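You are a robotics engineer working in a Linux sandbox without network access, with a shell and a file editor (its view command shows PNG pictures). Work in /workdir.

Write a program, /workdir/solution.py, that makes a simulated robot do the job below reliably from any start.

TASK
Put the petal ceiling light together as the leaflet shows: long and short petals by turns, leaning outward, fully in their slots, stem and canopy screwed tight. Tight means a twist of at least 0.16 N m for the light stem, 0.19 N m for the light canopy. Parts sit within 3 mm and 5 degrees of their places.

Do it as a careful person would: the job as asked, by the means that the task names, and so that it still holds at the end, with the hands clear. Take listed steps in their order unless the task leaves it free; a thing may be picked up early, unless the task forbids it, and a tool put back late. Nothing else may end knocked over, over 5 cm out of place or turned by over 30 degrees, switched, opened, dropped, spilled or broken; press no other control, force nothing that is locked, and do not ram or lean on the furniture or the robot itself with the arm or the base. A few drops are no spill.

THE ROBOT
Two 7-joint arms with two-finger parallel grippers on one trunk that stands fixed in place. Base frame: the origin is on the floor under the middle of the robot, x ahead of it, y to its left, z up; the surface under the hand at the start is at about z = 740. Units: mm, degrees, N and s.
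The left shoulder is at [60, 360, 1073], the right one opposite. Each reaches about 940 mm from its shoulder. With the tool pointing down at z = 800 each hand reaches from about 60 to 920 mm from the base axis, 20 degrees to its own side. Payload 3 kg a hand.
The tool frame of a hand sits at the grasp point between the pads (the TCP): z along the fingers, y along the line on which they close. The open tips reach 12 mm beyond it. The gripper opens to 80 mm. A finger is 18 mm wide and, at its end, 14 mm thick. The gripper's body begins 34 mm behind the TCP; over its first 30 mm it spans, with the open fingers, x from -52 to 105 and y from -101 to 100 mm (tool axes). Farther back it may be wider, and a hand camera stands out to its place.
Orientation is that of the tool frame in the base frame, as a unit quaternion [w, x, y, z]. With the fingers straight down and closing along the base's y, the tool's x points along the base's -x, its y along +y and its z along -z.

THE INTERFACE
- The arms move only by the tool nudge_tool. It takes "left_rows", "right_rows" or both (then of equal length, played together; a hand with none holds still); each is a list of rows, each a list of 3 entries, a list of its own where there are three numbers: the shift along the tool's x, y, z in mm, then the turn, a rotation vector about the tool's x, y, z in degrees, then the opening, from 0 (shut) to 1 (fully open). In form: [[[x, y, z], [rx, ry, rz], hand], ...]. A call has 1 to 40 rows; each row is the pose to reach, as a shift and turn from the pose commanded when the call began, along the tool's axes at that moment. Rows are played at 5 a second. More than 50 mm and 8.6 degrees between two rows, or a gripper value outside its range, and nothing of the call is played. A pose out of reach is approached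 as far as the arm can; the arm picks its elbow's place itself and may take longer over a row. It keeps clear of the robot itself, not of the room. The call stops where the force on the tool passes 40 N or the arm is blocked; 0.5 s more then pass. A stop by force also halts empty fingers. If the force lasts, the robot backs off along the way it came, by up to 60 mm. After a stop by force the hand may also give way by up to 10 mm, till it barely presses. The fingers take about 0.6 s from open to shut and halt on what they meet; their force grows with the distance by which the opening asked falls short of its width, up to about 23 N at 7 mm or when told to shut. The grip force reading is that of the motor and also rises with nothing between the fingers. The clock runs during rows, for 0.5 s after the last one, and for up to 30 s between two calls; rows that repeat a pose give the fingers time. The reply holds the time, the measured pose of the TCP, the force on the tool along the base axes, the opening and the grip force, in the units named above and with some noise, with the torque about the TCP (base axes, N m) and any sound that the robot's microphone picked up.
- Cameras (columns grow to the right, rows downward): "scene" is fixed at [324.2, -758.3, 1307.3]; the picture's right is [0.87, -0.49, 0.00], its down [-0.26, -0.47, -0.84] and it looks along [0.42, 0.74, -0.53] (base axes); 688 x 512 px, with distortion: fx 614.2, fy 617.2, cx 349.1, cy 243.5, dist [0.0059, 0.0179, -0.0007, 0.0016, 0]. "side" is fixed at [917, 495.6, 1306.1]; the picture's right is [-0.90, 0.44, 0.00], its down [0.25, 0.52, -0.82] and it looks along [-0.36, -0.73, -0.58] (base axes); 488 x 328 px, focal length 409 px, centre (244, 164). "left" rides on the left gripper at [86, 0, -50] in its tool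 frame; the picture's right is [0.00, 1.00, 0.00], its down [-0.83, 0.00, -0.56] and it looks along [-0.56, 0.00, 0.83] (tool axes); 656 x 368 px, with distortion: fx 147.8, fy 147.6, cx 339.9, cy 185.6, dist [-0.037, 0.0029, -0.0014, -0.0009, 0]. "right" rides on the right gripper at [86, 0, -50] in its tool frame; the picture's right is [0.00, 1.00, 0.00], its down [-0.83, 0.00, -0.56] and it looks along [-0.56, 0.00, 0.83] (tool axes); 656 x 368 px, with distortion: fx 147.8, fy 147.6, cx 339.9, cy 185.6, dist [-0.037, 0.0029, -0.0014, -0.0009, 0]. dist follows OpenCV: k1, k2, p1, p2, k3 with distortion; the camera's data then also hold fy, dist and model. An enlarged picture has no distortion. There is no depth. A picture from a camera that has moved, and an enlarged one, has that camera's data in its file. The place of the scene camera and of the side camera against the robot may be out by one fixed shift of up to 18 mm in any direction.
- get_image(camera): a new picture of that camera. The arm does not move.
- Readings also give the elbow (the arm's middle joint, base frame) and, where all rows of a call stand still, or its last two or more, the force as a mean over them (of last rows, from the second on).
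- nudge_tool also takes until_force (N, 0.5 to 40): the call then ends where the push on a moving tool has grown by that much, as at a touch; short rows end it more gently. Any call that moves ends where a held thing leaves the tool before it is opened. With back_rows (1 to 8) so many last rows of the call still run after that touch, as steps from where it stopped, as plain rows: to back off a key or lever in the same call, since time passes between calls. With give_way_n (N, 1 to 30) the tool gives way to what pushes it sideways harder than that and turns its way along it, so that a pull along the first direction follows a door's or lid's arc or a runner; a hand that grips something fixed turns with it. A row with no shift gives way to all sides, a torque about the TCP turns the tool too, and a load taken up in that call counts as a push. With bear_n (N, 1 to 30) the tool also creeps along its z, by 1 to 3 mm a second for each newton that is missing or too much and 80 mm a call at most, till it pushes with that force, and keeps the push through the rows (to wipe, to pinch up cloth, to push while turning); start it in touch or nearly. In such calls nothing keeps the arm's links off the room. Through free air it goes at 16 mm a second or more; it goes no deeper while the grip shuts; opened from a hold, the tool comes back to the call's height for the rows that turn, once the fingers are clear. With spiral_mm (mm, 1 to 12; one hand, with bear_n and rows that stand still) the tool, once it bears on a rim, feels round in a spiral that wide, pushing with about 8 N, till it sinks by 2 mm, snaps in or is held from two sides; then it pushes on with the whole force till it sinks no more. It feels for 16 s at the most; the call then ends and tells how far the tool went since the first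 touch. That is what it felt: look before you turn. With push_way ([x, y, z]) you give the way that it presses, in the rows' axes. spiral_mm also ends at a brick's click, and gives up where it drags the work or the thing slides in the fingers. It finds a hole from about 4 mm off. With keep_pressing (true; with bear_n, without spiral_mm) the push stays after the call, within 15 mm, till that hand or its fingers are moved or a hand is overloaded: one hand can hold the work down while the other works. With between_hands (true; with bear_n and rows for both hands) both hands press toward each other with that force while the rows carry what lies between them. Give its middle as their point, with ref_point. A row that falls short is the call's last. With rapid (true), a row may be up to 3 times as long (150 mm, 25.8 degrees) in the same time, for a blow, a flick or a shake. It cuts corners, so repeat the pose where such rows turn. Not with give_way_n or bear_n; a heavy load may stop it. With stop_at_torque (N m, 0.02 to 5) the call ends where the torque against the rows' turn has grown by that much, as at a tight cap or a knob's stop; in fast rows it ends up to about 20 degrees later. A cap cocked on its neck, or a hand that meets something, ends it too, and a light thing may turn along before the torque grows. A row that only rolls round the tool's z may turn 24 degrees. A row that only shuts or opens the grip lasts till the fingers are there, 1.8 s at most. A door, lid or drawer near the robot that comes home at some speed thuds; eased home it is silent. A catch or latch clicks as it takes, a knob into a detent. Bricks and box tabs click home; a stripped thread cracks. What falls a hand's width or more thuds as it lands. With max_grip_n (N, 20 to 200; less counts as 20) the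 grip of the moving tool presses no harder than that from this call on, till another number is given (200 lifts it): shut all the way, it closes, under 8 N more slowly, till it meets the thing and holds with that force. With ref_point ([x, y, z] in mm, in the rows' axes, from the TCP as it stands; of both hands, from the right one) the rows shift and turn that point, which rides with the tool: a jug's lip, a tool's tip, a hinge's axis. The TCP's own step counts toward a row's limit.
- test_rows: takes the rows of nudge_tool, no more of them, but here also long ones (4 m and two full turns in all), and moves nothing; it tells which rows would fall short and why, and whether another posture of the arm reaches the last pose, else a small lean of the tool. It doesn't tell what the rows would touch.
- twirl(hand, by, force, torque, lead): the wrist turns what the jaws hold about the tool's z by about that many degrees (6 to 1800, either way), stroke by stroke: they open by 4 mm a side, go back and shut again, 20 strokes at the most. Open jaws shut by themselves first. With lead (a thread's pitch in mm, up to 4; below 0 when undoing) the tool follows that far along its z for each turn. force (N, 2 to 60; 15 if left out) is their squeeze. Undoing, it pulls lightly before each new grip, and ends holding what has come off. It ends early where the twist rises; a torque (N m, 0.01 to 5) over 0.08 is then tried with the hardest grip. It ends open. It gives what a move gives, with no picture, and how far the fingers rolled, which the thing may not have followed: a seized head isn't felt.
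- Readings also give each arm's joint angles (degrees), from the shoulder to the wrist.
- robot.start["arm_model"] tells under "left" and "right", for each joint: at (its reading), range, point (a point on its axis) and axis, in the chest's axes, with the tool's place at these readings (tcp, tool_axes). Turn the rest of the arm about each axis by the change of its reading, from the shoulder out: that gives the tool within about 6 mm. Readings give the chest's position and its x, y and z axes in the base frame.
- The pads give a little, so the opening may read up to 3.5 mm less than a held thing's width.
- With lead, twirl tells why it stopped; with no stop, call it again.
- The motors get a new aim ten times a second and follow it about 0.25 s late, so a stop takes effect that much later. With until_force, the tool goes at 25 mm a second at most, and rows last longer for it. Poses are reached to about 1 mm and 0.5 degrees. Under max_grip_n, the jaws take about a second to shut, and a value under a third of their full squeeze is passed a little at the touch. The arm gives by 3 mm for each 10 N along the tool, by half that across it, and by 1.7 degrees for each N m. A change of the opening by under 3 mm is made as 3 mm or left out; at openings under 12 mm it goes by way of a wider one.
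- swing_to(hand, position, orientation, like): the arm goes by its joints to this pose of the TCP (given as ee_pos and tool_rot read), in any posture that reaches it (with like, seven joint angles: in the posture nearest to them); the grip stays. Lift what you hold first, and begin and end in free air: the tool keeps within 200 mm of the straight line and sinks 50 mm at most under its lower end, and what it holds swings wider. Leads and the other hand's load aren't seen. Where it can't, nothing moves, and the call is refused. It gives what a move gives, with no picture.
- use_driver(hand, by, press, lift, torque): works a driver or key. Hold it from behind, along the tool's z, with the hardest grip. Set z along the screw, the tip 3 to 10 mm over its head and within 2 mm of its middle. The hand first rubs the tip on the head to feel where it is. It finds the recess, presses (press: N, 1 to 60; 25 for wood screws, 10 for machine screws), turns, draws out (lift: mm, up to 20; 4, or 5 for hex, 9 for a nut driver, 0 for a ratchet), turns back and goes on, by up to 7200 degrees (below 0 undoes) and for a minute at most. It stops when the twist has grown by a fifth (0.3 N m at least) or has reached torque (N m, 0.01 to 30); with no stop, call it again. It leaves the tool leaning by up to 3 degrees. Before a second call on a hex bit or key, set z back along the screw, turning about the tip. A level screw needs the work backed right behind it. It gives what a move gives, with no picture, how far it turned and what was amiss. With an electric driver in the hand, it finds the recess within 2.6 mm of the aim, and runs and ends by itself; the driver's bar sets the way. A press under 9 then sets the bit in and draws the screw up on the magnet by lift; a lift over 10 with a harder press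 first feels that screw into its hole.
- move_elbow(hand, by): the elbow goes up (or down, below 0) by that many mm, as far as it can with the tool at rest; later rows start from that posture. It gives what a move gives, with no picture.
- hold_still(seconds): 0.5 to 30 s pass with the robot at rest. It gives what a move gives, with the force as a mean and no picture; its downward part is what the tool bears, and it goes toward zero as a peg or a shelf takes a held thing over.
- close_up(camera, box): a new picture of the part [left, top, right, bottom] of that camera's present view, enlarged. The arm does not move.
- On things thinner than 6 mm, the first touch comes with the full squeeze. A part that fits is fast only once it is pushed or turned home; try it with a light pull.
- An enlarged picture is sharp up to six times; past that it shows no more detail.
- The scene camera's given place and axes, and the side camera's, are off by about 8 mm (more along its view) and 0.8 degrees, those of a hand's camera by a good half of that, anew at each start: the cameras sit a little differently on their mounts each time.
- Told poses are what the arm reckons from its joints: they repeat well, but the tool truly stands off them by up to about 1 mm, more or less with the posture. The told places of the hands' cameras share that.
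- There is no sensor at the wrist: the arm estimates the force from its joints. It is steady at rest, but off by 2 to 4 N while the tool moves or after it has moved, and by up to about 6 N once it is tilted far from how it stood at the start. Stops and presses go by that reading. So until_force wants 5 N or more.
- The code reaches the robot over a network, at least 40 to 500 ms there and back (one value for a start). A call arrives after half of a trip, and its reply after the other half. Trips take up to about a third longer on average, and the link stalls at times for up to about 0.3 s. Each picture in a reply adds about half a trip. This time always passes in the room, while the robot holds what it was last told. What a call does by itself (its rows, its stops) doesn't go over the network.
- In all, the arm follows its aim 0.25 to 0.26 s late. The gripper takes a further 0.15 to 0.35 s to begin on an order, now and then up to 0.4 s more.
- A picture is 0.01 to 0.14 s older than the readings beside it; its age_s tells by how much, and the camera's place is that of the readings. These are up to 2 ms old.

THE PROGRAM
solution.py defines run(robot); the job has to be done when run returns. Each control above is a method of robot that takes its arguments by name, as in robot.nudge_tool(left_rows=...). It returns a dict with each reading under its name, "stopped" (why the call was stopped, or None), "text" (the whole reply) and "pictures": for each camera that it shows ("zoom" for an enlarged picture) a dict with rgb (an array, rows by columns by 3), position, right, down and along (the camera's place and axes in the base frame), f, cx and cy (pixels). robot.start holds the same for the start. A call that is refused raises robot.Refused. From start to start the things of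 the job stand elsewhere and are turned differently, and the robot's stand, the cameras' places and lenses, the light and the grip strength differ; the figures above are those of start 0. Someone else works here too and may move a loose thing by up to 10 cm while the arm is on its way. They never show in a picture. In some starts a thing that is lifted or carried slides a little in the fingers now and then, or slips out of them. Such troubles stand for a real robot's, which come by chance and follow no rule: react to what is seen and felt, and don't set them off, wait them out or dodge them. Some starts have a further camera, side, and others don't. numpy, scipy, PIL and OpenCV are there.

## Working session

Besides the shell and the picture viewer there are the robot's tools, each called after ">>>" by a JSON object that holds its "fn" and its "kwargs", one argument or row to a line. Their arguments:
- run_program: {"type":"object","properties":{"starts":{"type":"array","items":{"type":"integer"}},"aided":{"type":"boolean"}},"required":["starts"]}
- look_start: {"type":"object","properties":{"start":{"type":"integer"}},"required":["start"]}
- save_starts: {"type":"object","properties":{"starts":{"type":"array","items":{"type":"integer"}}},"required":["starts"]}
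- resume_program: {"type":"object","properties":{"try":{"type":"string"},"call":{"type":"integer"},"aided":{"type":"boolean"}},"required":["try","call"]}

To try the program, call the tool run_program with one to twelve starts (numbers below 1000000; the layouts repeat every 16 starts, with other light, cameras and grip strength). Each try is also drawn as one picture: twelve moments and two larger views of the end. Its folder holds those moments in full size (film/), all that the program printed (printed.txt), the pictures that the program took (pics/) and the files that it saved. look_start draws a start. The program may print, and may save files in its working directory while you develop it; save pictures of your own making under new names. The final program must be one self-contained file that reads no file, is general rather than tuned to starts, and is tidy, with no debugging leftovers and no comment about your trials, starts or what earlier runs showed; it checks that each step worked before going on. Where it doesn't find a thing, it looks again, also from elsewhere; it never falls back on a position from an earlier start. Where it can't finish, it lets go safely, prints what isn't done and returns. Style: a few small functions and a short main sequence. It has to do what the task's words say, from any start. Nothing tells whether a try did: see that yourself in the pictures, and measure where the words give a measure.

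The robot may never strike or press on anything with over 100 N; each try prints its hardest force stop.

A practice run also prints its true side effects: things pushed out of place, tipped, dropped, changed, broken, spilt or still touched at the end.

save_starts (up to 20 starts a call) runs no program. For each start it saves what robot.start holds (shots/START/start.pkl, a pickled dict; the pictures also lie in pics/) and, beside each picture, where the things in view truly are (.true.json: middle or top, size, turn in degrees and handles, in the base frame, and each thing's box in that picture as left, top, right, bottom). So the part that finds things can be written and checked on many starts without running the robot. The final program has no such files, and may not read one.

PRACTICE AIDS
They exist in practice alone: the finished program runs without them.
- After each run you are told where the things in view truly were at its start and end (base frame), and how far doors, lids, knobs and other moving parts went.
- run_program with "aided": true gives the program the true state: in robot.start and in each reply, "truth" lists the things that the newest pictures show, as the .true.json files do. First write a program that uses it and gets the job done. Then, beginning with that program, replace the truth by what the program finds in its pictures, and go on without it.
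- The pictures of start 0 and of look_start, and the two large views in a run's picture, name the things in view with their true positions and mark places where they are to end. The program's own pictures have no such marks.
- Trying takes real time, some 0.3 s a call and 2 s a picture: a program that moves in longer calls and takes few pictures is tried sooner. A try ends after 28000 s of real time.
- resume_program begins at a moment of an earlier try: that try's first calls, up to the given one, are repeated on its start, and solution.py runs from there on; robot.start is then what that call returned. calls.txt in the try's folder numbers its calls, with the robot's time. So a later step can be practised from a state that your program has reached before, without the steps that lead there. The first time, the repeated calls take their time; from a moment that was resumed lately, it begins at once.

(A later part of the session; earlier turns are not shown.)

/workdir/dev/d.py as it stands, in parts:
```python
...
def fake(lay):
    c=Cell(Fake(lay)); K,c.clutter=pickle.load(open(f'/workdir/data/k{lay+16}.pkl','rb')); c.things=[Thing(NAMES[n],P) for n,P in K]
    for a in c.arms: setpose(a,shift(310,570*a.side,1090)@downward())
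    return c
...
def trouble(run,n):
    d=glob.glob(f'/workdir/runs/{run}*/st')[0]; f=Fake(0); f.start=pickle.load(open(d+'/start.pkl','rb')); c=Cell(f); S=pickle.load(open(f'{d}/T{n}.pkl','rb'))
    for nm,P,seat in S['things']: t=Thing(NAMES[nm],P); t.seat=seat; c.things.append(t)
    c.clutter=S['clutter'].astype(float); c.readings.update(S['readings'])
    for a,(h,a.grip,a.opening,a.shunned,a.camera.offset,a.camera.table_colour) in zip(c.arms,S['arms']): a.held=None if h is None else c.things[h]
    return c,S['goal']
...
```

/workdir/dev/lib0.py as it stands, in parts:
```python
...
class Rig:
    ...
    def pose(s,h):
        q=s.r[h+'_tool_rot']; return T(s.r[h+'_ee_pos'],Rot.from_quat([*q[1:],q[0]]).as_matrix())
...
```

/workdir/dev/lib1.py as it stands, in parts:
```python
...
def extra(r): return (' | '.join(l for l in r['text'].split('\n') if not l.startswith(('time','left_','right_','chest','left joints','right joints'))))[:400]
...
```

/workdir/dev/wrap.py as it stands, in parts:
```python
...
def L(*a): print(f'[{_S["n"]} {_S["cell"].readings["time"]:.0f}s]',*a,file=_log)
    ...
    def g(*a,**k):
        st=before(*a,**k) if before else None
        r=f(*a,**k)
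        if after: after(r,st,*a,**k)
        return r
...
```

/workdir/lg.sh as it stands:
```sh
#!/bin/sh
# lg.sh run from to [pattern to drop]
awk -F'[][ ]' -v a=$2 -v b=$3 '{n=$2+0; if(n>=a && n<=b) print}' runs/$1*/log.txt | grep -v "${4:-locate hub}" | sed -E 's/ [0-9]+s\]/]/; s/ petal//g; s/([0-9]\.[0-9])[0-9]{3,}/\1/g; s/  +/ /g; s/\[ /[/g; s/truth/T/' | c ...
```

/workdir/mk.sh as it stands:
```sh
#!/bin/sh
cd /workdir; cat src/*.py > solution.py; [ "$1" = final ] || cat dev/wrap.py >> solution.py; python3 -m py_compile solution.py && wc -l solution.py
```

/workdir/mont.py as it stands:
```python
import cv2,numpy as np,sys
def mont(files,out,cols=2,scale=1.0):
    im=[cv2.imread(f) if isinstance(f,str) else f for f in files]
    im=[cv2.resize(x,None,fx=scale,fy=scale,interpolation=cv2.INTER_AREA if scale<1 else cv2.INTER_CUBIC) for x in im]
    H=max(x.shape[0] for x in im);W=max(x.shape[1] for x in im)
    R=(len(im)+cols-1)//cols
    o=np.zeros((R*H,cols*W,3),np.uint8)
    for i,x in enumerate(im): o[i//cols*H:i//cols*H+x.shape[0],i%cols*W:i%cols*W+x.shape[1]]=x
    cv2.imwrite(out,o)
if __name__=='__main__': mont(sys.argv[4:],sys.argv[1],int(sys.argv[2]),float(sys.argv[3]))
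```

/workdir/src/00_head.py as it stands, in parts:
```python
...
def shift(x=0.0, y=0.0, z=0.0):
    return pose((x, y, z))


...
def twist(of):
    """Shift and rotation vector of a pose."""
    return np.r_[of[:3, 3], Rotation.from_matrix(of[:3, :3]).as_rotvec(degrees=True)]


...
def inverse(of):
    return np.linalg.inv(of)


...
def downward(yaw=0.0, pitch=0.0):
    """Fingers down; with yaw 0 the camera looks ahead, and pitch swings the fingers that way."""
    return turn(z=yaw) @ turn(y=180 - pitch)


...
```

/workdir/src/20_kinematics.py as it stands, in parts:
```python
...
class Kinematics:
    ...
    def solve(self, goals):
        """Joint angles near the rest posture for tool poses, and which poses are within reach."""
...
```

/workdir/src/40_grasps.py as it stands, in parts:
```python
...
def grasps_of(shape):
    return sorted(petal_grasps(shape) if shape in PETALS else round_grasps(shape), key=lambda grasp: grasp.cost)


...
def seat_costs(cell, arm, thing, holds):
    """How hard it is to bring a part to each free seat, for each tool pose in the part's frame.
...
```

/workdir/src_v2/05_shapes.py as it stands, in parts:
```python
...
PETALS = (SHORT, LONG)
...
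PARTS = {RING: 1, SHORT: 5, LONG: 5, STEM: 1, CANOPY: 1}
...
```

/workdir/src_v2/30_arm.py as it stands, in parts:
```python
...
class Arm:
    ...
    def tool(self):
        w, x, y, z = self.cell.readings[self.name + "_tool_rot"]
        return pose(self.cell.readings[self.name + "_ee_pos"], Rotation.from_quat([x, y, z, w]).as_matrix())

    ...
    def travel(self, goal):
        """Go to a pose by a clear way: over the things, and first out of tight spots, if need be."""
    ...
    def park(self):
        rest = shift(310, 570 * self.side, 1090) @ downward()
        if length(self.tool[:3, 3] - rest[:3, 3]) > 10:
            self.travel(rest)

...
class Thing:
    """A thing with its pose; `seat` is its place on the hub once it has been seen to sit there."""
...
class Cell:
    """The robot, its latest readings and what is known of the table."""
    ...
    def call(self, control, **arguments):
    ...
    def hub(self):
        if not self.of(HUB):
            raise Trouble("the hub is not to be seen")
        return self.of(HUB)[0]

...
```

View /workdir/v/a.png

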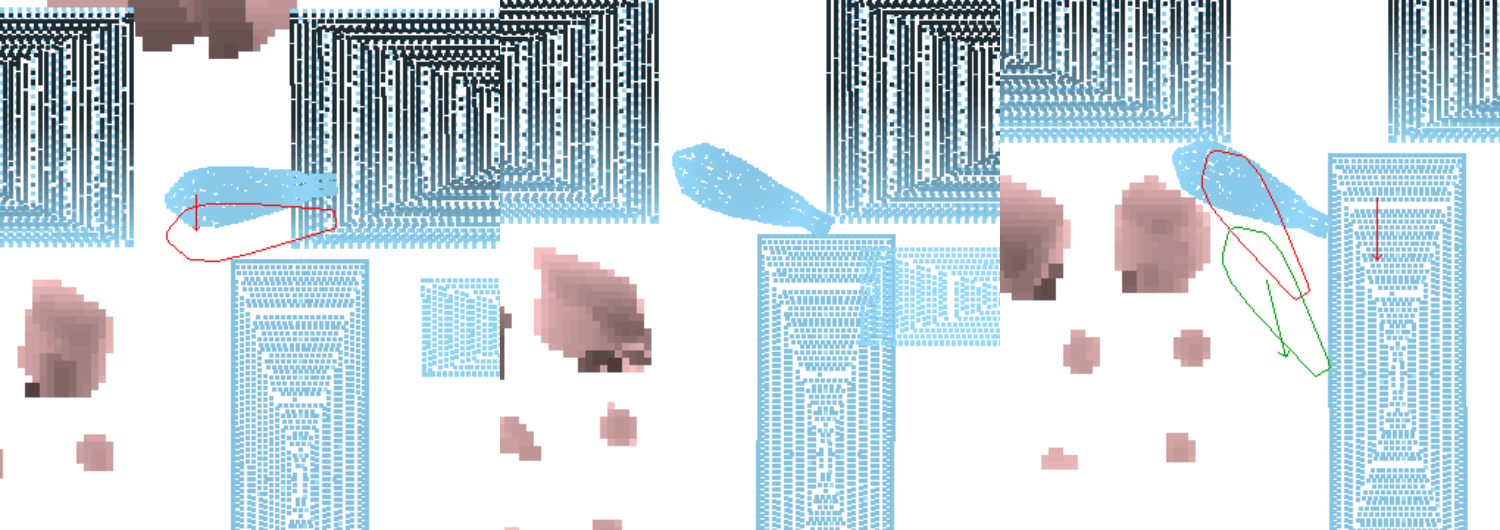

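```bash
cd /workdir; ./lg.sh 023_start58 655 668 "" 220; echo; ./lg.sh 023_start54 680 720 "" 200 | head -30; echo; ./lg.sh 023_start54 885 915 "" 200; sed -n '900,904p' runs/023_start54/calls.txt | cut -c1-300; ./lg.sh 023_start63 505 540 "" 200
```

```text
[655] locate long[664 -18 818] [1.9 0.9 -0.9 -0.2 1.8 -0.6] s0.76 T[1.2 -1.8 0.2]
[656] seat 1.5 [-0.2 0.6 0.1] 1.9
[656] done [('ri', 1), ('sh', 5), ('lo', 3), ('st', 0), ('ca', 0)] cpu240
[656] INSTALL long
[656] chose mount long[440 -96 746] left
[663] locate long[441 -98 746] [0.9 -1.4 1.2 -0.3 -0.3 -0.3] s0.82 T[-0.2 -0.1 -0.5]
[663] grasp w48/60@69 tilt0 c0.3 4.4
[665] TROUBLE Trouble nudge_tool was refused: row 1 steps farther than a row can; nothing moved @ bring pick travel follow play call
[665] INSTALL long
[665] chose mount long[441 -98 746] right

[681] touch left [0.7 -0.2 -4. ] [-1.0, -2.2, 0.2]
[683] done [('ri', 1), ('sh', 5), ('lo', 3), ('st', 0), ('ca', 0)] cpu226
[683] INSTALL long
[683] chose mount long[473 -324 752] right
[688] locate long[473 -325 752] [0.3 -0.2 0.4 0.6 -0.3 0.1] s0.88 T[-0.7 -1.4 0.7]
[688] plan_drag right long[473 -325 752] inf [0.47, 0.86, -0.21] [17.5 -30.3 0. ] at [37.3 12.6 14.1] [-0.2 -0.3 -0.9]
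[696] stop nudge_tool ['right_rows'] stopped in row 2 (right hand): the force on the tool passed its limit at 41 N (the readings are from after the
[696] TROUBLE Lost the right arm was stopped: stopped in row 2 (right hand): the force on the tool passed its limit at 41 N (the readings are from after the stop); the commanded pose is now the measur

[885] locate long[560 -60 745] [-0.4 0.1 0.1 1.9 0.6 2.1] s1.00 T[-1.3 -1.9 0.7]
[885] done [('ri', 1), ('sh', 5), ('lo', 4), ('st', 0), ('ca', 0)] cpu307
[885] INSTALL long
[885] chose move_aside canopy[797 -174 767] right
[889] locate canopy[798 -173 766] [0.8 0.5 -1.1 -0.8 0.8 -0. ] s0.85 T[-1.3 -1.6 -0. ]
[889] grasp w56/70@29 tilt15 c1.0 5.4
[892] locate canopy[798 -173 766] [-0.1 0. 0.1 -0. 0.1 -0. ] s0.83 T[-1.2 -1.6 -0.1]
[896] touch left [-0.1 0.2 0.1] [-2.0, -2.3, -1.1]
[897] closed right 55.4 [-2.1, -1.7, -0.5]
[901] held right 0 True [0.1 0.2 0.4 0.7 -0.4 -0. ] s0.69 gap55.4 T[-1. -1.5 0.4]
[901] set_down canopy[799 -174 920]
[902] TROUBLE Trouble nudge_tool was refused: row 1 steps farther than a row can; nothing moved @ set_down travel follow play call
[902] set_down canopy[663 74 988]
[904] TROUBLE Trouble nudge_tool was refused: row 1 steps farther than a row can; nothing moved @ set_down travel move follow play call
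[904] set_down canopy[659 78 984]
[906] TROUBLE Trouble nudge_tool was refused: row 1 steps farther than a row can; nothing moved @ set_down travel move follow play call
[906] set_down canopy[655 81 980]
[908] TROUBLE Trouble nudge_tool was refused: row 1 steps farther than a row can; nothing moved @ set_down travel move follow play call
[908] set_down canopy[651 84 976]
[910] TROUBLE Trouble nudge_tool was refused: row 1 steps farther than a row can; nothing moved @ set_down travel move follow play call
[910] set_down canopy[649 86 974]
[912] TROUBLE Trouble nudge_tool was refused: row 1 steps farther than a row can; nothing moved @ set_down travel move follow play call
[912] set_down canopy[647 89 971]
[914] TROUBLE Trouble nudge_tool was refused: row 1 steps farther than a row can; nothing moved @ set_down travel move follow play call
[914] set_down canopy[644 90 968]
900 1786.7 s close_up
901 1787.2 s close_up
902 1793.5 s nudge_tool
903 1795.9 s nudge_tool
904 1796.8 s nudge_tool
[514] dragged [3.4 -23.7 7.6] s0.25 T[-4.8 -104.7 -12.4]
[514] done [('ri', 1), ('sh', 5), ('lo', 3), ('st', 0), ('ca', 0)] cpu205
[514] INSTALL long
[514] chose mount long[520 -229 760] right
[518] TROUBLE Lost the long is not where it was @ install mount examine locate
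[535] TROUBLE Lost the right arm has no clear way @ take_stock take_stock survey travel
```

```bash
cd /workdir/dev; cat > t.py <<'E'
from d import *
for run,n,h in(('023_start58',665,1),('023_start54',902,0),('023_start54',904,0),('023_start54',906,0),('023_start63',535,0)):
    c,goal=trouble(run,n); a=c.arms[h]; print(run,n,'tool',a.tool[:3,3],a.tool[:3,2],a.joints,'mine',a.kinematics.solve(a.tool),'\n goal',goal[:3,3],goal[:3,2],a.kinematics.solve(goal),twist(inverse(a.tool)@goal)); print([l for l in c.readings['text'].split('\n') if not l.startswith(('left_','right_','time','chest'))])
print(a.kinematics.low,a.kinematics.high)
E
python3 t.py
```

```text
023_start58 665 tool [ 439.9 -100.   892. ] [ 0.  0. -1.] [-113.6  -22.8  163.6  117.     9.2   41.3 -169.9] mine (array([[  31.93,   23.26,   19.12,  116.91,  -11.5 ,   41.53, -155.98]]), array([ True])) 
 goal [ 435.17 -130.21  824.91] [-0. -0. -1.] (array([[ 36.53,  33.67,  16.33, 111.71, -14.78,  36.62, -38.76]]), array([ True])) [  12.97   27.82   67.04   -0.1    -0.44 -113.26]
['left hand out of reach, approached as far as the arm can: row 3 (row 3: the arm would meet the other arm; short by 3.0 mm and 5.0 degrees)', "left joints allow a turn about the tool's z of: [30.0, 0.0]"]
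023_start54 902 tool [663.1  73.7 998.5] [ 0.1   0.22 -0.97] [163.7 -75.1 -91.4  82.3 -75.3  76.6   1.5] mine (array([[ 23.44,  32.76,  13.67,  87.21,  -0.33,  48.61, -29.88]]), array([ True])) 
 goal [439.84 279.75 818.43] [ 0.05  0.24 -0.97] (array([[ 45.45,  49.04,  15.41,  89.31, -11.37,  30.14, -16.64]]), array([ True])) [-42.39 290.11 196.88  -3.51  -0.13 -15.51]
['right hand out of reach, approached as far as the arm can: row 17 (row 17: joint 1 at its end (1 is at the shoulder); short by 13.0 mm and 1.0 degrees)', "right joints allow a turn about the tool's z of: [110.0, -210.0]", 'stops so far: 1, the hardest at 41 N']
023_start54 904 tool [658.7  77.8 994.5] [ 0.11  0.22 -0.97] [163.8 -77.8 -89.2  82.8 -78.5  78.3   2.6] mine (array([[ 23.75,  32.71,  13.81,  87.97,  -0.55,  47.73, -29.33]]), array([ True])) 
 goal [439.84 279.75 818.43] [ 0.05  0.24 -0.97] (array([[ 45.45,  49.04,  15.41,  89.31, -11.37,  30.14, -16.64]]), array([ True])) [-41.35 284.58 192.32  -3.58  -0.04 -15.5 ]
['right hand out of reach, approached as far as the arm can: row 1 (row 1: joint 1 at its end (1 is at the shoulder); short by 9.0 mm and 1.0 degrees)', "right joints allow a turn about the tool's z of: [110.0, -210.0]", 'stops so far: 1, the hardest at 41 N']
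023_start54 906 tool [655.3  80.8 990. ] [ 0.11  0.22 -0.97] [163.8 -78.7 -88.7  83.4 -79.7  78.4   3.3] mine (array([[ 24.  ,  32.8 ,  13.89,  88.55,  -0.73,  47.04, -28.91]]), array([ True])) 
 goal [439.84 279.75 818.43] [ 0.05  0.24 -0.97] (array([[ 45.45,  49.04,  15.41,  89.31, -11.37,  30.14, -16.64]]), array([ True])) [-41.26 280.22 187.65  -3.58  -0.04 -15.5 ]
['right hand out of reach, approached as far as the arm can: row 1 (row 1: joint 1 at its end (1 is at the shoulder); short by 10.0 mm and 1.0 degrees)', "right joints allow a turn about the tool's z of: [110.0, -210.0]", 'stops so far: 1, the hardest at 41 N']
023_start63 535 tool [ 601.8  -49.9 1168.2] [-0.26  0.   -0.97] [ 38.3  22.9 -14.7  71.7  12.   99.7  24.4] mine (array([[18.14, 22.75, 12.3 , 71.83,  2.87, 98.93, 29.96]]), array([ True])) 
 goal [ 767.2   -49.65 1034.87] [ 0.  0. -1.] (array([[21.04, 48.83,  5.23, 51.  , -3.97, 81.22, 25.18]]), array([False])) [-194.36   -0.7    85.77    0.11  -15.06    0.23]
["right joints allow a turn about the tool's z of: [100.0, -240.0]"]
[-154.  -89. -154.   51. -154.  -25. -203.] [154.  89. 154. 166. 154. 171. 113.]
```

```bash
cd /workdir/dev; cat > t.py <<'E'
from d import *
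for lay in range(16):
    c=fake(lay); c.things=[t for t in c.things if t.shape not in PARTS]; out=[]
    for sh in PETALS:
        th=Thing(sh,np.eye(4)); H=[g.tool for g in grasps_of(sh) if g.final]
        C=np.minimum(*[seat_costs(c,a,th,H).min(0) for a in c.arms]); out.append(C.max().round(1)); out.append(int(np.isinf(C).sum()))
    print(lay,c.hub.pose[:2,3].round(),out, np.array(c.readings['chest position']))
E
python3 t.py; cd ..; cat b.sh; sed -n 1,40p dev/lib0.py; grep -h "short \[" runs/021*/log.txt | cut -c1-420 | head -8
```

```text
0 [ 644. -115.] [np.float64(0.1), 0, np.float64(0.2), 0] [  -0.    -0.2 1073.1]
1 [598. -24.] [np.float64(0.1), 0, np.float64(0.2), 0] [   0.1   -0.2 1072.9]
2 [ 590. -123.] [np.float64(0.1), 0, np.float64(0.1), 0] [  -0.   -0. 1073.]
3 [688. -15.] [np.float64(0.5), 0, np.float64(0.6), 0] [  -0.2   -0.  1072.8]
4 [ 516. -128.] [np.float64(0.1), 0, np.float64(0.1), 0] [  -0.     0.3 1073. ]
5 [ 668. -119.] [np.float64(0.2), 0, np.float64(0.4), 0] [   0.1    0.  1073.1]
6 [ 361. -302.] [np.float64(4.7), 0, np.float64(inf), 1] [   0.    -0.1 1073. ]
7 [590.  21.] [np.float64(0.1), 0, np.float64(0.1), 0] [   0.1    0.  1073. ]
8 [578. -37.] [np.float64(0.1), 0, np.float64(0.1), 0] [   0.1    0.1 1073.1]
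9 [555. -31.] [np.float64(0.1), 0, np.float64(0.1), 0] [  -0.1    0.1 1073. ]
10 [592. -43.] [np.float64(0.1), 0, np.float64(0.1), 0] [   0.    -0.1 1072.8]
11 [537. -42.] [np.float64(0.1), 0, np.float64(0.1), 0] [  -0.1    0.2 1073.3]
12 [671.  61.] [np.float64(0.8), 0, np.float64(0.8), 0] [   0.    -0.1 1072.8]
13 [508. -98.] [np.float64(0.1), 0, np.float64(0.1), 0] [   0.    -0.1 1073. ]
14 [568.  -3.] [np.float64(0.1), 0, np.float64(0.1), 0] [  -0.1    0.  1073.1]
15 [676.  33.] [np.float64(0.6), 0, np.float64(0.7), 0] [  -0.1    0.1 1073. ]
#!/bin/bash
cat src/0*.py src/10*.py src/20*.py dev/lib0.py dev/lib1.py dev/lib2.py dev/$1.py > solution.py
import time, pickle, numpy as np, cv2
from scipy.spatial.transform import Rotation as Rot
def rv(v): return Rot.from_rotvec(np.radians(v)).as_matrix()
def T(p=(0,0,0),R=None):
    M=np.eye(4); M[:3,3]=p
    if R is not None: M[:3,:3]=R
    return M
def inv(M): return T(-M[:3,:3].T@M[:3,3],M[:3,:3].T)
DOWN=np.diag([-1.,1,-1])
def down(yaw=0,pitch=0,roll=0): return rv([0,0,yaw])@rv([0,-pitch,0])@rv([roll,0,0])@DOWN
MOUNT=T([86,0,-50],np.array([[0,1,0],[-0.8275,0,-0.5614],[-0.5614,0,0.8275]]).T)
def cam_T(p): return T(p['position'],np.array([p['right'],p['down'],p['along']]).T)
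class Rig:
    def __init__(s,robot):
        s.robot=robot; s.r=robot.start; s.open={h:min(1,s.r[h+'_finger_gap']/79.9) for h in('left','right')}; s.log=[]; s.truth=s.r.get('truth')
    def call(s,name,**k):
        r=getattr(s.robot,name)(**k)
        if 'left_ee_pos' in r: s.r=r
        if r.get('truth'): s.truth=r['truth']
        return r
    def pose(s,h):
        q=s.r[h+'_tool_rot']; return T(s.r[h+'_ee_pos'],Rot.from_quat([*q[1:],q[0]]).as_matrix())
    def rows(s,h,goal,step=40,turn=7.5,opening=None):
        D=inv(s.pose(h))@goal; w=np.degrees(Rot.from_matrix(D[:3,:3]).as_rotvec())
        n=int(max(1,np.ceil(np.linalg.norm(D[:3,3])/step),np.ceil(np.linalg.norm(w)/turn)))
        o=s.open[h] if opening is None else opening; s.open[h]=o
        return [[(D[:3,3]*i/n).tolist(),(w*i/n).tolist(),o] for i in range(1,n+1)]
    def move(s,h,goal,step=40,turn=7.5,opening=None,**k):
        rows=s.rows(h,goal,step,turn,opening)
        while len(rows)>39:
            s.call('nudge_tool',**{h+'_rows':rows[:39]},**k); rows=s.rows(h,goal,step,turn,opening)
        r=s.call('nudge_tool',**{h+'_rows':rows+rows[-1:]},**k)
        e=inv(s.pose(h))@goal
        if np.linalg.norm(e[:3,3])>3 and not r['stopped']: print('short',h,e[:3,3].round(1))
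        return r
    def grip(s,h,o,**k):
        s.open[h]=o; return s.call('nudge_tool',**{h+'_rows':[[[0,0,0],[0,0,0],o]]*3},**k)
    def zoom(s,cam,target,half,tag=''):
        p0=s.robot.start['pictures'][cam]
        if cam in('left','right'): C=s.pose(cam)@MOUNT
[421 804s]    short [351.6 242.9 838.5] [ 0.8 -0.2 -0.5] [-137.6  -66.1   51.8    3.6    8.1   -9.9] [ 69.2  28.3   3.6  97.6 -57.7  73.7 -76.9] [ 72.8  45.6   5.1  93.6 -70.3  70.4 -69.3] ['right hand out of reach, approached as far as the arm can: row 1 (row 1: the arm would meet the other arm; short by 15.0 mm and 1.0 degrees)', "right joints allow a turn about the tool's z of: [200.0, -130.0]"]
```

View /workdir/shots/6/pics/000_side.png

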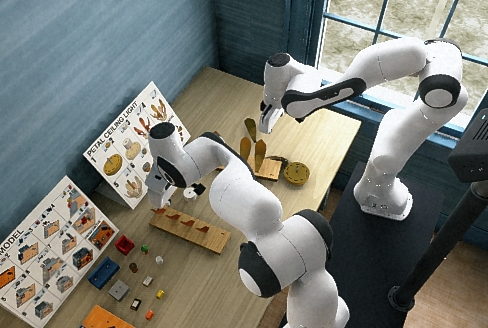

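```bash
cd /workdir; cat > dev/extra.py <<'E'
def _run(robot):
    cell=Cell(robot); R,Lf=cell.arms
    def probe(arm,tools,tag):
        rows=[[list(map(float,s[:3])),list(map(float,s[3:])),.3] for s in (twist(inverse(arm.tool)@t) for t in tools)]
        try: r=robot.test_rows(**{arm.name+'_rows':rows}); L(tag,r['text'][:330].replace('\n',' '))
        except robot.Refused as e: L(tag,'refused',e)
    Lf.park(); L('left parked',Lf.joints,Lf.kinematics.solve(Lf.tool)[0][0])
    for yaw in (90,-90,0):
        R.travel(shift(420,-330,950)@downward(yaw)); L('right',R.joints,R.kinematics.solve(R.tool)[0][0])
        for z in (880,800):
            T=np.array([shift(x,-330,z)@downward(yaw) for x in range(400,150,-10)]); probe(R,T,f'R yaw{yaw} z{z} mine {400-10*R.kinematics.solve(T)[1].sum()}')
    R.park(); L('right parked',R.joints,R.kinematics.solve(R.tool)[0][0])
    for yaw in (-90,90,-135):
        Lf.travel(shift(420,-200,950)@downward(yaw)); L('left',Lf.joints,Lf.kinematics.solve(Lf.tool)[0][0])
        for z in (880,):
            T=np.array([shift(x,-330,z)@downward(yaw) for x in range(400,150,-10)]); probe(Lf,T,f'L yaw{yaw} z{z} mine {400-10*Lf.kinematics.solve(T)[1].sum()}')
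    for arm in (Lf,R):
      for k in range(3):
        for g in (shift(310,570*arm.side,1090)@downward(),shift(450,-100*arm.side,890)@downward(-60*arm.side*k),shift(380,330*arm.side,900)@downward(30),shift(700,100*arm.side,850)@downward(0,20)):
            arm.travel(g); L(arm.name,g[:3,3],arm.joints,arm.kinematics.solve(arm.tool)[0][0][:3])
      arm.park()
      w=Rotation.from_matrix(arm.tool[:3,:3]).as_quat(); j=arm.kinematics.solve(arm.tool)[0][0]
      for like in (j*[1,-1,1,1,1,1,1]+[-140*arm.side,0,140*arm.side,0,0,0,0],j):
        try: r=cell.call('swing_to',hand=arm.name,position=arm.tool[:3,3].tolist(),orientation=[w[3],*w[:3]],like=like.tolist()); L('swung',like,arm.joints,arm.tool[:3,3],[l for l in r['text'].split('\n') if not l.startswith(('left_','right_','chest'))])
        except Trouble as e: pass
E
./mk.sh
```

```text
2103 solution.py
```

>>> {"fn": "run_program", "kwargs": {
  "starts": [22]
}}

```text
start 22: the program ran to its end; ended at 3532 s after 1636 calls; force stops 0; side effects: none; picture: runs/024_start22/film.png
truly, at the start (base frame, mm): ceiling light hub middle [361.0, -302.0, 772.0], turned -71.0 degrees; long brass petal middle [472.0, -326.0, 753.0], turned -107.0 degrees; long brass petal middle [515.0, -267.0, 813.0], turned -75.0 degrees; long brass petal middle [575.0, -251.0, 813.0], turned -75.0 degrees; long brass petal middle [635.0, -432.0, 746.0], turned -50.0 degrees; long brass petal middle [695.0, -220.0, 813.0], turned -75.0 degrees; short copper petal middle [735.0, 119.0, 797.0], turned 93.0 degrees; short copper petal middle [673.0, 115.0, 797.0], turned 93.0 degrees; short copper petal middle [611.0, 111.0, 797.0], turned 93.0 degrees; short copper petal middle [549.0, 107.0, 797.0],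 turned 93.0 degrees; short copper petal middle [547.0, -38.0, 746.0], turned -24.0 degrees; opal light ring middle [690.0, -15.0, 755.0], turned 144.0 degrees; light stem middle [785.0, -102.0, 817.0], turned 91.0 degrees; light canopy middle [797.0, -175.0, 766.0], turned -175.0 degrees; copper petal block middle [611.0, 114.0, 751.0], turned 93.0 degrees; brass petal block middle [573.0, -243.0, 751.0], turned -75.0 degrees
truly, at the end (base frame, mm): ceiling light hub middle [361.0, -302.0, 772.0], turned -71.0 degrees; long brass petal middle [580.0, -60.0, 746.0], turned 109.0 degrees; long brass petal middle [422.0, -256.0, 818.0], turned 37.0 degrees; long brass petal middle [337.0, -230.0, 818.0], turned 109.0 degrees; long brass petal middle [338.0, -375.0, 818.0], turned -107.0 degrees; long brass petal middle [423.0, -346.0, 818.0], turned -35.0 degrees; short copper petal middle [427.0, -301.0, 801.0], turned 1.0 degrees; short copper petal middle [381.0, -239.0, 801.0], turned 73.0 degrees; short copper petal middle [307.0, -264.0, 801.0], turned 145.0 degrees; short copper petal middle [382.0, -364.0, 801.0], turned -71.0 degrees; short copper petal middle [308.0, -342.0, 801.0], turned -143.0 degrees; opal light ring middle [361.0, -302.0, 781.0], turned 91.0 degrees; light stem middle [541.0, 240.0, 809.0], turned -119.0 degrees; light canopy middle [385.0, -28.0, 762.0], turned 125.0 degrees; copper petal block middle [611.0, 114.0, 751.0], turned 94.0 degrees; brass petal block middle [573.0, -243.0, 751.0], turned -75.0 degrees
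 'too many'

calls 1636 t3531 cpu2174 mem371 [1, 5, 4, 0, 0] ['566:left arm has no clear way', '593:right arm has no clear way', '751:long petal is not seen after it was drag', '1004:canopy is not in right hand', '1024:right arm has no clear way', '1416:canopy is not in left hand', '1463:canopy is not where it was', '1482:right arm has no clear way', '1526:canopy is not where it was', '1573:canopy is not where it was', '1592:right arm has no clear way', '1636:canopy is not where it was']
```

```bash
cd /workdir; sed -i 's/^def _run(robot):/def run(robot):/' dev/extra.py; ./mk.sh; grep -E "TROUBLE|plan_drag|dragged|stock|set_down|move_aside" runs/024_start22/log.txt | sed -E 's/ [0-9]+s\]/]/; s/ petal//g; s/  +/ /g' | cut -c1-170 | head -60
```

```text
2103 solution.py
[76] stock cpu56 hub:1 rack:2 board:1 leaflet:2 ring:1 stem:1 canopy:1 short:5 long:5 clutter 33708
[566] TROUBLE Lost the left arm has no clear way @ install mount bring insert travel
[566] set_down long[ 535 -210 988]
[593] TROUBLE Lost the right arm has no clear way @ take_stock take_stock survey travel
[632] stock cpu9 hub:1 rack:2 board:1 leaflet:2 ring:1 stem:1 canopy:1 short:5 long:5 clutter 34534
[640] plan_drag right long[ 470 -327 753] inf [0.47, 0.86, -0.21] 0.0 at [27.2 -6.9 -3. ] [-0.1 -0. -1. ]
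[656] dragged [-0.1 0.1 -0.5] s0.78
[729] chose move_aside long[ 470 -327 753] right
[733] plan_drag right long[ 470 -327 753] inf [0.46, 0.87, -0.2] 80.0 at [ -4.7 9.4 -55. ] [ 0. -0. -1.]
[751] TROUBLE Lost the long is not seen after it was dragged @ install move_aside pick drag
[790] stock cpu13 hub:1 rack:2 board:1 leaflet:2 ring:1 stem:1 canopy:1 short:5 long:5 clutter 34992
[790] chose move_aside long[ 523 -345 746] right
[797] plan_drag right long[ 523 -345 746] 9.9 [0.87, 0.0, -0.5] 0.0 at [ 7.5 17.1 -15.9] [-0.1 0. -1. ]
[813] dragged [-1.1 -9.1 0.6] s0.99
[815] chose move_aside long[ 522 -354 746] right
[819] plan_drag right long[ 521 -354 746] 8.2 [0.87, 0.0, -0.5] None
[829] set_down long[ 587 -353 865]
[843] chose move_aside long[579 -59 746] left
[861] set_down long[582 -59 882]
[873] chose move_aside long[581 -60 747] left
[887] set_down long[582 -60 882]
[899] chose move_aside long[581 -61 746] right
[918] set_down long[579 -60 882]
[930] chose move_aside long[580 -60 746] left
[946] set_down long[582 -61 882]
[958] chose move_aside long[580 -60 746] right
[977] set_down long[579 -60 882]
[989] chose move_aside canopy[ 797 -175 765] right
[1004] TROUBLE Lost the canopy is not in the right hand @ install move_aside pick move follow play lose
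[1024] TROUBLE Lost the right arm has no clear way @ take_stock take_stock survey travel
[1063] stock cpu14 hub:1 rack:2 board:1 leaflet:2 ring:1 stem:1 canopy:1 short:5 long:5 clutter 34963
[1063] chose move_aside canopy[ 798 -174 765] right
[1080] set_down canopy[ 795 -174 920]
[1093] chose move_aside stem[ 785 -102 817] right
[1110] set_down stem[ 783 -102 970]
[1121] chose move_aside stem[396 -19 809] left
[1140] set_down stem[399 -18 962]
[1152] chose move_aside long[582 -58 746] left
[1156] plan_drag left long[582 -58 746] 8.3 [0.87, 0.0, -0.5] 0.0 at [ 8.5 -20.7 -11.3] [-0. -0. -1.]
[1173] dragged [-19.9 33.2 -0.3] s0.99
[1175] chose move_aside long[563 -24 746] right
[1193] set_down long[560 -25 882]
[1204] chose move_aside long[580 -60 746] left
[1211] plan_drag left long[582 -60 746] 8.3 [0.87, 0.01, -0.5] 0.0 at [ 1.8 26.6 -22.5] [-0. 0. -1.]
[1228] dragged [-3.9 -3.5 -0. ] s0.92
[1230] chose move_aside long[578 -63 746] right
[1238] plan_drag right long[576 -63 746] 8.2 [0.87, 0.0, -0.5] 0.0 at [ -3.7 -3.8 -32.9] [-0. -0. -1.]
[1256] dragged [-103.8 26. 0. ] s1.00
[1258] chose move_aside long[473 -37 746] left
[1275] set_down long[474 -38 883]
[1287] chose move_aside long[580 -60 746] right
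[1304] set_down long[578 -61 882]
[1316] chose move_aside long[580 -60 746] left
[1323] plan_drag left long[582 -60 746] 8.4 [0.87, 0.0, -0.5] 0.0 at [ -3.4 -1.4 -35.5] [ 0.1 -0.1 -1. ]
[1341] dragged [-33.5 25.8 0.3] s0.96
[1343] chose move_aside long[548 -35 747] left
[1358] set_down long[547 -35 882]
[1370] chose move_aside canopy[439 283 758] left
[1388] set_down canopy[440 283 912]
[1400] chose move_aside canopy[401 -19 758] left
```

>>> {"fn": "run_program", "kwargs": {
  "starts": [22]
}}

```text
start 22: the program ran to its end; ended at 44 s after 18 calls; force stops 0; side effects: none; picture: runs/025_start22/film.png
truly, at the start (base frame, mm): ceiling light hub middle [361.0, -302.0, 772.0], turned -71.0 degrees; long brass petal middle [472.0, -326.0, 753.0], turned -107.0 degrees; long brass petal middle [515.0, -267.0, 813.0], turned -75.0 degrees; long brass petal middle [575.0, -251.0, 813.0], turned -75.0 degrees; long brass petal middle [635.0, -432.0, 746.0], turned -50.0 degrees; long brass petal middle [695.0, -220.0, 813.0], turned -75.0 degrees; short copper petal middle [735.0, 119.0, 797.0], turned 93.0 degrees; short copper petal middle [673.0, 115.0, 797.0], turned 93.0 degrees; short copper petal middle [611.0, 111.0, 797.0], turned 93.0 degrees; short copper petal middle [549.0, 107.0, 797.0], turned 93.0 degrees; short copper petal middle [547.0, -38.0, 746.0], turned -24.0 degrees; opal light ring middle [690.0, -15.0, 755.0], turned 144.0 degrees; light stem middle [785.0, -102.0, 817.0], turned 91.0 degrees; light canopy middle [797.0, -175.0, 766.0], turned -175.0 degrees; copper petal block middle [611.0, 114.0, 751.0], turned 93.0 degrees; brass petal block middle [573.0, -243.0, 751.0], turned -75.0 degrees
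truly, at the end (base frame, mm): ceiling light hub middle [361.0, -302.0, 772.0], turned -71.0 degrees; long brass petal middle [472.0, -326.0, 753.0], turned -107.0 degrees; long brass petal middle [515.0, -267.0, 813.0], turned -75.0 degrees; long brass petal middle [575.0, -251.0, 813.0], turned -75.0 degrees; long brass petal middle [635.0, -432.0, 746.0], turned -50.0 degrees; long brass petal middle [695.0, -220.0, 813.0], turned -75.0 degrees; short copper petal middle [735.0, 119.0, 797.0], turned 93.0 degrees; short copper petal middle [673.0, 115.0, 797.0], turned 93.0 degrees; short copper petal middle [611.0, 111.0, 797.0], turned 93.0 degrees; short copper petal middle [549.0, 107.0, 797.0], turned 93.0 degrees; short copper petal middle [547.0, -38.0, 746.0], turned -24.0 degrees; opal light ring middle [690.0, -15.0, 755.0], turned 144.0 degrees; light stem middle [785.0, -102.0, 817.0], turned 91.0 degrees; light canopy middle [797.0, -175.0, 766.0], turned -175.0 degrees; brass petal block middle [573.0, -243.0, 751.0], turned -75.0 degrees
py", line 2101, in run
    try: _run(robot)
         ~~~~^^^^^^^
  File "<string>", line 14, in run
  File "solution.py", line 2021, in g
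    r=f(*a,**k)
  File "solution.py", line 1008, in travel
    raise Lost(f"the {self.name} arm has no clear way")
<run_path>.Lost: the left arm has no clear way

calls 11 t44 cpu3 mem97 [0, 0, 0, 0, 0] ['11:left arm has no clear way']
```

```bash
cd /workdir; cat runs/025_start22/log.txt | cut -c1-420 | head -12
```

```text
[2 7s] left parked [ -9.2 -47.  -26.4 152.9 -20.3  71.9 -21.1] [-23.7 -43.3 -14.2 153.5 -10.6  69.1 -30. ]
[3 11s] right [ 13.4 -21.6  -9.4 161.3  -5.5  39.9 -81.2] [  4.7 -21.4   0.2 161.4  -0.2  39.7 -85.1]
[3 11s] R yaw90 z880 mine 400 right hand would fall short: row 10, 11, 12, 13, 14, 15, 16, 17, 18, 19, 20, 21, 22, 23, 24, 25 (row 10: joint 4 at its end (1 is at the shoulder); short by 8.0 mm and 0.0 degrees; no clear posture reaches the last pose from here)
[3 11s] R yaw90 z800 mine 390 right hand would fall short: row 12, 13, 14, 15, 16, 17, 18, 19, 20, 21, 22, 23, 24, 25 (row 12: joint 4 at its end (1 is at the shoulder); short by 10.0 mm and 0.0 degrees; no clear posture reaches the last pose from here)
[5 19s] right [-15.5 -22.4  22.3 160.6  12.4  41.1  85.9] [  4.7 -21.    0.2 160.9  -0.2  40.4  95.3]
[5 19s] R yaw-90 z880 mine 400 right hand would fall short: row 10, 11, 12, 13, 14, 15, 16, 17, 18, 19, 20, 21, 22, 23, 24, 25 (row 10: joint 4 at its end (1 is at the shoulder); short by 8.0 mm and 0.0 degrees; no clear posture reaches the last pose from here)
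[5 19s] R yaw-90 z800 mine 390 right hand would fall short: row 12, 13, 14, 15, 16, 17, 18, 19, 20, 21, 22, 23, 24, 25 (row 12: joint 4 at its end (1 is at the shoulder); short by 6.0 mm and 0.0 degrees; no clear posture reaches the last pose from here)
[6 23s] right [ -0.3 -21.2   5.6 161.1   3.1  40.1   2.3] [  4.7 -21.1   0.1 161.1   0.1  40.    4.5]
[6 23s] R yaw0 z880 mine 400 right hand would fall short: row 10, 11, 12, 13, 14, 15, 16, 17, 18, 19, 20, 21, 22, 23, 24, 25 (row 10: joint 4 at its end (1 is at the shoulder); short by 8.0 mm and 0.0 degrees; no clear posture reaches the last pose from here)
[6 23s] R yaw0 z800 mine 390 right hand would fall short: row 12, 13, 14, 15, 16, 17, 18, 19, 20, 21, 22, 23, 24, 25 (row 12: joint 4 at its end (1 is at the shoulder); short by 7.0 mm and 0.0 degrees; no clear posture reaches the last pose from here)
[7 27s] right parked [-20.3 -43.9 -17.4 153.4 -12.7  69.7 -28.5] [-23.8 -43.2 -14.4 153.5 -10.4  69.2 -30.5]
[10 38s] left [ 44.6  28.3  14.7  98.3  -8.9  54.6 -27.1] [ 39.6  29.   20.4  98.3 -12.2  55.  -25.1]
```

```bash
cd /workdir; tail -n +13 runs/025_start22/log.txt | cut -c1-420 | head -3; python3 - <<'E'
s=open('dev/extra.py').read()
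a=s.index('    for yaw in (90,-90,0)'); b=s.index("    R.park()")
s=s[:a]+s[b:]
s=s.replace("for yaw in (-90,90,-135):","for yaw in (-90,-60,-120,-180):").replace("for z in (880,):","for z in (880,800):")
open('dev/extra.py','w').write(s)
E
./mk.sh
```

```text
[10 38s] L yaw-90 z880 mine 150 left hand would fall short: row 18, 19, 20, 21, 22, 23, 24, 25 (row 18: the arm would meet the other arm; short by 10.0 mm and 0.0 degrees; no clear posture reaches the last pose from here)
[11 44s] TROUBLE Lost the left arm has no clear way @ _run_module_as_main _run_code travel
[11 44s] Traceback (most recent call last):
2103 solution.py
```

>>> {"fn": "run_program", "kwargs": {
  "starts": [22]
}}

```text
start 22: the program ran to its end; ended at 56 s after 23 calls; force stops 0; side effects: none; picture: runs/026_start22/film.png
truly, at the start (base frame, mm): ceiling light hub middle [361.0, -302.0, 772.0], turned -71.0 degrees; long brass petal middle [472.0, -326.0, 753.0], turned -107.0 degrees; long brass petal middle [515.0, -267.0, 813.0], turned -75.0 degrees; long brass petal middle [575.0, -251.0, 813.0], turned -75.0 degrees; long brass petal middle [635.0, -432.0, 746.0], turned -50.0 degrees; long brass petal middle [695.0, -220.0, 813.0], turned -75.0 degrees; short copper petal middle [735.0, 119.0, 797.0], turned 93.0 degrees; short copper petal middle [673.0, 115.0, 797.0], turned 93.0 degrees; short copper petal middle [611.0, 111.0, 797.0], turned 93.0 degrees; short copper petal middle [549.0, 107.0, 797.0], turned 93.0 degrees; short copper petal middle [547.0, -38.0, 746.0], turned -24.0 degrees; opal light ring middle [690.0, -15.0, 755.0], turned 144.0 degrees; light stem middle [785.0, -102.0, 817.0], turned 91.0 degrees; light canopy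 middle [797.0, -175.0, 766.0], turned -175.0 degrees; copper petal block middle [611.0, 114.0, 751.0], turned 93.0 degrees; brass petal block middle [573.0, -243.0, 751.0], turned -75.0 degrees
truly, at the end (base frame, mm): ceiling light hub middle [361.0, -302.0, 772.0], turned -71.0 degrees; long brass petal middle [472.0, -326.0, 753.0], turned -107.0 degrees; long brass petal middle [515.0, -267.0, 813.0], turned -75.0 degrees; long brass petal middle [575.0, -251.0, 813.0], turned -75.0 degrees; long brass petal middle [635.0, -432.0, 746.0], turned -50.0 degrees; long brass petal middle [695.0, -220.0, 813.0], turned -75.0 degrees; short copper petal middle [735.0, 119.0, 797.0], turned 93.0 degrees; short copper petal middle [673.0, 115.0, 797.0], turned 93.0 degrees; short copper petal middle [611.0, 111.0, 797.0], turned 93.0 degrees; short copper petal middle [549.0, 107.0, 797.0], turned 93.0 degrees; short copper petal middle [547.0, -38.0, 746.0], turned -24.0 degrees; opal light ring middle [690.0, -15.0, 755.0], turned 144.0 degrees; light stem middle [785.0, -102.0, 817.0], turned 91.0 degrees; light canopy middle [797.0, -175.0, 766.0], turned -175.0 degrees; brass petal block middle [573.0, -243.0, 751.0], turned -75.0 degrees; copper petal block middle [611.0, 114.0, 751.0], turned 93.0 degrees
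py", line 2101, in run
    try: _run(robot)
         ~~~~^^^^^^^
  File "<string>", line 16, in run
  File "solution.py", line 2021, in g
    r=f(*a,**k)
  File "solution.py", line 1008, in travel
    raise Lost(f"the {self.name} arm has no clear way")
<run_path>.Lost: the left arm has no clear way

calls 15 t56 cpu4 mem97 [0, 0, 0, 0, 0] ['15:left arm has no clear way']
```

```bash
cd /workdir; cat runs/026_start22/log.txt | sed -E 's/row [0-9, ]+ \(/(/; s/  +/ /g; s/hand would fall short//' | cut -c1-230
```

```text
[2 6s] left parked [ -9. -46.7 -26.8 152.7 -20.3 71.9 -21.8] [-23.7 -42.9 -14.3 153.3 -10.6 69.1 -30.8]
[3 10s] right parked [-17.8 -44.4 -19.5 153.3 -14.3 69.9 -26.9] [-23.8 -43.3 -14.4 153.6 -10.4 69.1 -30.5]
[6 21s] left [ 44.1 28.1 15.1 98.6 -8.7 54.3 -27.6] [ 39.4 28.8 20.5 98.6 -11.9 54.7 -25.7]
[6 21s] L yaw-90 z880 mine 150 left : (row 18: the arm would meet the other arm; short by 10.0 mm and 0.0 degrees; no clear posture reaches the last pose from here)
[6 21s] L yaw-90 z800 mine 150 left : (row 16: the arm would meet the other arm; short by 9.0 mm and 0.0 degrees; no clear posture reaches the last pose from here)
[7 23s] left [48. 27.7 10.7 98.8 -6. 53.9 0.9] [ 39.4 28.9 20.6 98.6 -11.8 54.5 4.5]
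[7 23s] L yaw-60 z880 mine 150 left : (row 19: the arm would meet the other arm; short by 10.0 mm and 0.0 degrees; no clear posture reaches the last pose from here)
[7 23s] L yaw-60 z800 mine 150 left : (row 17: the arm would meet the robot's body; short by 10.0 mm and 0.0 degrees; no clear posture reaches the last pose from here)
[8 26s] left [ 39.2 28.9 20.7 98.5 -12.2 54.8 -55.3] [ 39.4 28.8 20.5 98.6 -11.9 54.6 -55.5]
[8 26s] L yaw-120 z880 mine 150 left : (row 19: the arm would meet the other arm; short by 10.0 mm and 0.0 degrees; no clear posture reaches the last pose from here)
[8 26s] L yaw-120 z800 mine 150 left : (row 19: the arm would meet the robot's body; short by 7.0 mm and 0.0 degrees; no clear posture reaches the last pose from here)
[9 29s] left [ 32.1 30.8 29.3 98.1 -17.8 55.9 -112. ] [ 39.6 29. 20.4 98.3 -12.2 55.1 -115.3]
[9 29s] L yaw-180 z880 mine 150 left : (row 19: the arm would meet the other arm; short by 10.0 mm and 0.0 degrees; no clear posture reaches the last pose from here; it does with the tool turned by [-21.0, 21.0, 0.0] degrees about
[9 29s] L yaw-180 z800 mine 150 left : (row 21: the arm would meet the robot's body; short by 8.0 mm and 0.0 degrees; no clear posture reaches the last pose from here)
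[12 41s] left [ 310. 570. 1090.] [-25.1 -42.9 -13.1 153.3 -9.6 69.1 -31.3] [-23.7 -43.1 -14.3]
[14 50s] left [ 450. -100. 890.] [ 19.4 26.9 31.7 115. -20.2 43.4 63.1] [31.8 24.2 18.6]
[15 56s] TROUBLE Lost the left arm has no clear way @ _run_module_as_main _run_code travel
[15 56s] Traceback (most recent call last):
 File "solution.py", line 2101, in run
 try: _run(robot)
 ~~~~^^^^^^^
 File "<string>", line 16, in run
 File "solution.py", line 2021, in g
 r=f(*a,**k)
 File "solution.py", line 1008, in travel
 raise Lost(f"the {self.name} arm has no clear way")
<run_path>.Lost: the left arm has no clear way
```

```bash
cd /workdir; ./lg.sh 024 636 660 "" 170;  ./lg.sh 024 730 752 "" 170; ./lg.sh 024 989 1005 "" 190; ./lg.sh 024 1400 1527 "" 190 | head -24; python3 mont.py v/a.png 2 0.75 runs/024_start22/o/0640_lo.jpg runs/024_start22/o/0751_lo.jpg $(ls runs/024_start22/o/*_ca.jpg | tail -4)
```

```text
[640] locate long[470 -327 753] [0.4 0.5 -0.3 0.5 -0.2 0.3] s0.89
[640] plan_drag right long[470 -327 753] inf [0.47, 0.86, -0.21] 0.0 at [27.2 -6.9 -3. ] [-0.1 -0. -1. ]
[649] touch left [-0.5 0.3 -1.3] [0.9, -2.9, 2.1]
[656] dragged [-0.1 0.1 -0.5] s0.78
[656] done [('ri', 1), ('sh', 5), ('lo', 3), ('st', 0), ('ca', 0)] cpu195
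[658] INSTALL long
[658] chose mount long[596 -65 757] left
[733] locate long[470 -327 753] [0. -0.2 0.3 -0.1 -0.2 -0.4] s0.81
[733] plan_drag right long[470 -327 753] inf [0.46, 0.87, -0.2] 80.0 at [-4.7 9.4 -55. ] [0. -0. -1.]
[741] touch left [0.4 1.2 0.7] [0.4, 0.2, 1.5]
[751] TROUBLE Lost the long is not seen after it was dragged @ install move_aside pick drag
[989] locate long[580 -58 746] [0.1 1.6 -0.1 3. -0.1 -2. ] s1.00
[989] done [('ri', 1), ('sh', 5), ('lo', 4), ('st', 0), ('ca', 0)] cpu518
[989] INSTALL long
[989] chose move_aside canopy[797 -175 765] right
[994] locate canopy[796 -175 766] [-1. -0.2 0.9 0.2 1.5 -0. ] s0.93
[994] grasp w56/70@29 tilt15 c1.0 5.4
[998] locate canopy[796 -175 766] [-0. 0. 0.1 -0. -0. -0. ] s0.90
[1002] touch left [0.2 0.3 0.2] [0.0, 2.4, 0.3]
[1003] closed right 55.7 [0.5, 0.9, -0.7]
[1004] stop nudge_tool ['right_rows'] stopped in row 8 (right hand): the held thing left the tool; the commanded pose is now the measured one
[1004] TROUBLE Lost the canopy is not in the right hand @ install move_aside pick move follow play lose
[1400] locate canopy[401 -19 758] [0.3 0.6 -0.3 0.2 -0.2 -0. ] s0.85
[1400] done [('ri', 1), ('sh', 5), ('lo', 4), ('st', 0), ('ca', 0)] cpu2102
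[1400] INSTALL long
[1400] chose move_aside canopy[401 -19 758] left
[1404] locate canopy[401 -19 758] [-0.1 0.1 -0.2 -0.1 0. 0. ] s0.83
[1404] grasp Fw56/70@29 tilt0 c0.2 0.4
[1407] locate canopy[401 -19 758] [-0.1 -0.1 -0. -0.1 0. 0. ] s0.84
[1411] touch left [1. -0.5 0.3] [1.4, -1.4, 0.1]
[1412] closed left 55.7 [-0.4, -1.0, 1.1]
[1415] held left 0 True [-0.5 0.4 0.1 0.1 -0.1 0. ] s0.78 gap55.7
[1415] set_down canopy[400 -19 912]
[1416] stop nudge_tool ['left_rows'] stopped in row 6 (left hand): the held thing left the tool; the commanded pose is now the measured one
[1416] note nudge_tool heard: thud
[1416] TROUBLE Lost the canopy is not in the left hand @ move_aside set_down travel follow play lose
[1458] stock cpu15 hub:1 rack:2 board:1 leaflet:2 ring:1 stem:1 canopy:1 short:5 long:5 clutter 34383
[1458] stem[541 240 809] long[580 -60 746] canopy[379 -29 757]
[1458] INSTALL long
[1458] chose move_aside canopy[379 -29 757] left
[1463] TROUBLE Lost the canopy is not where it was @ install move_aside examine locate
[1482] TROUBLE Lost the right arm has no clear way @ take_stock take_stock survey travel
[1521] stock cpu14 hub:1 rack:2 board:1 leaflet:2 ring:1 stem:1 canopy:1 short:5 long:5 clutter 34493
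[1521] stem[541 240 809] long[580 -60 745] canopy[379 -30 757]
[1521] INSTALL long
[1521] chose move_aside canopy[379 -30 757] left
```

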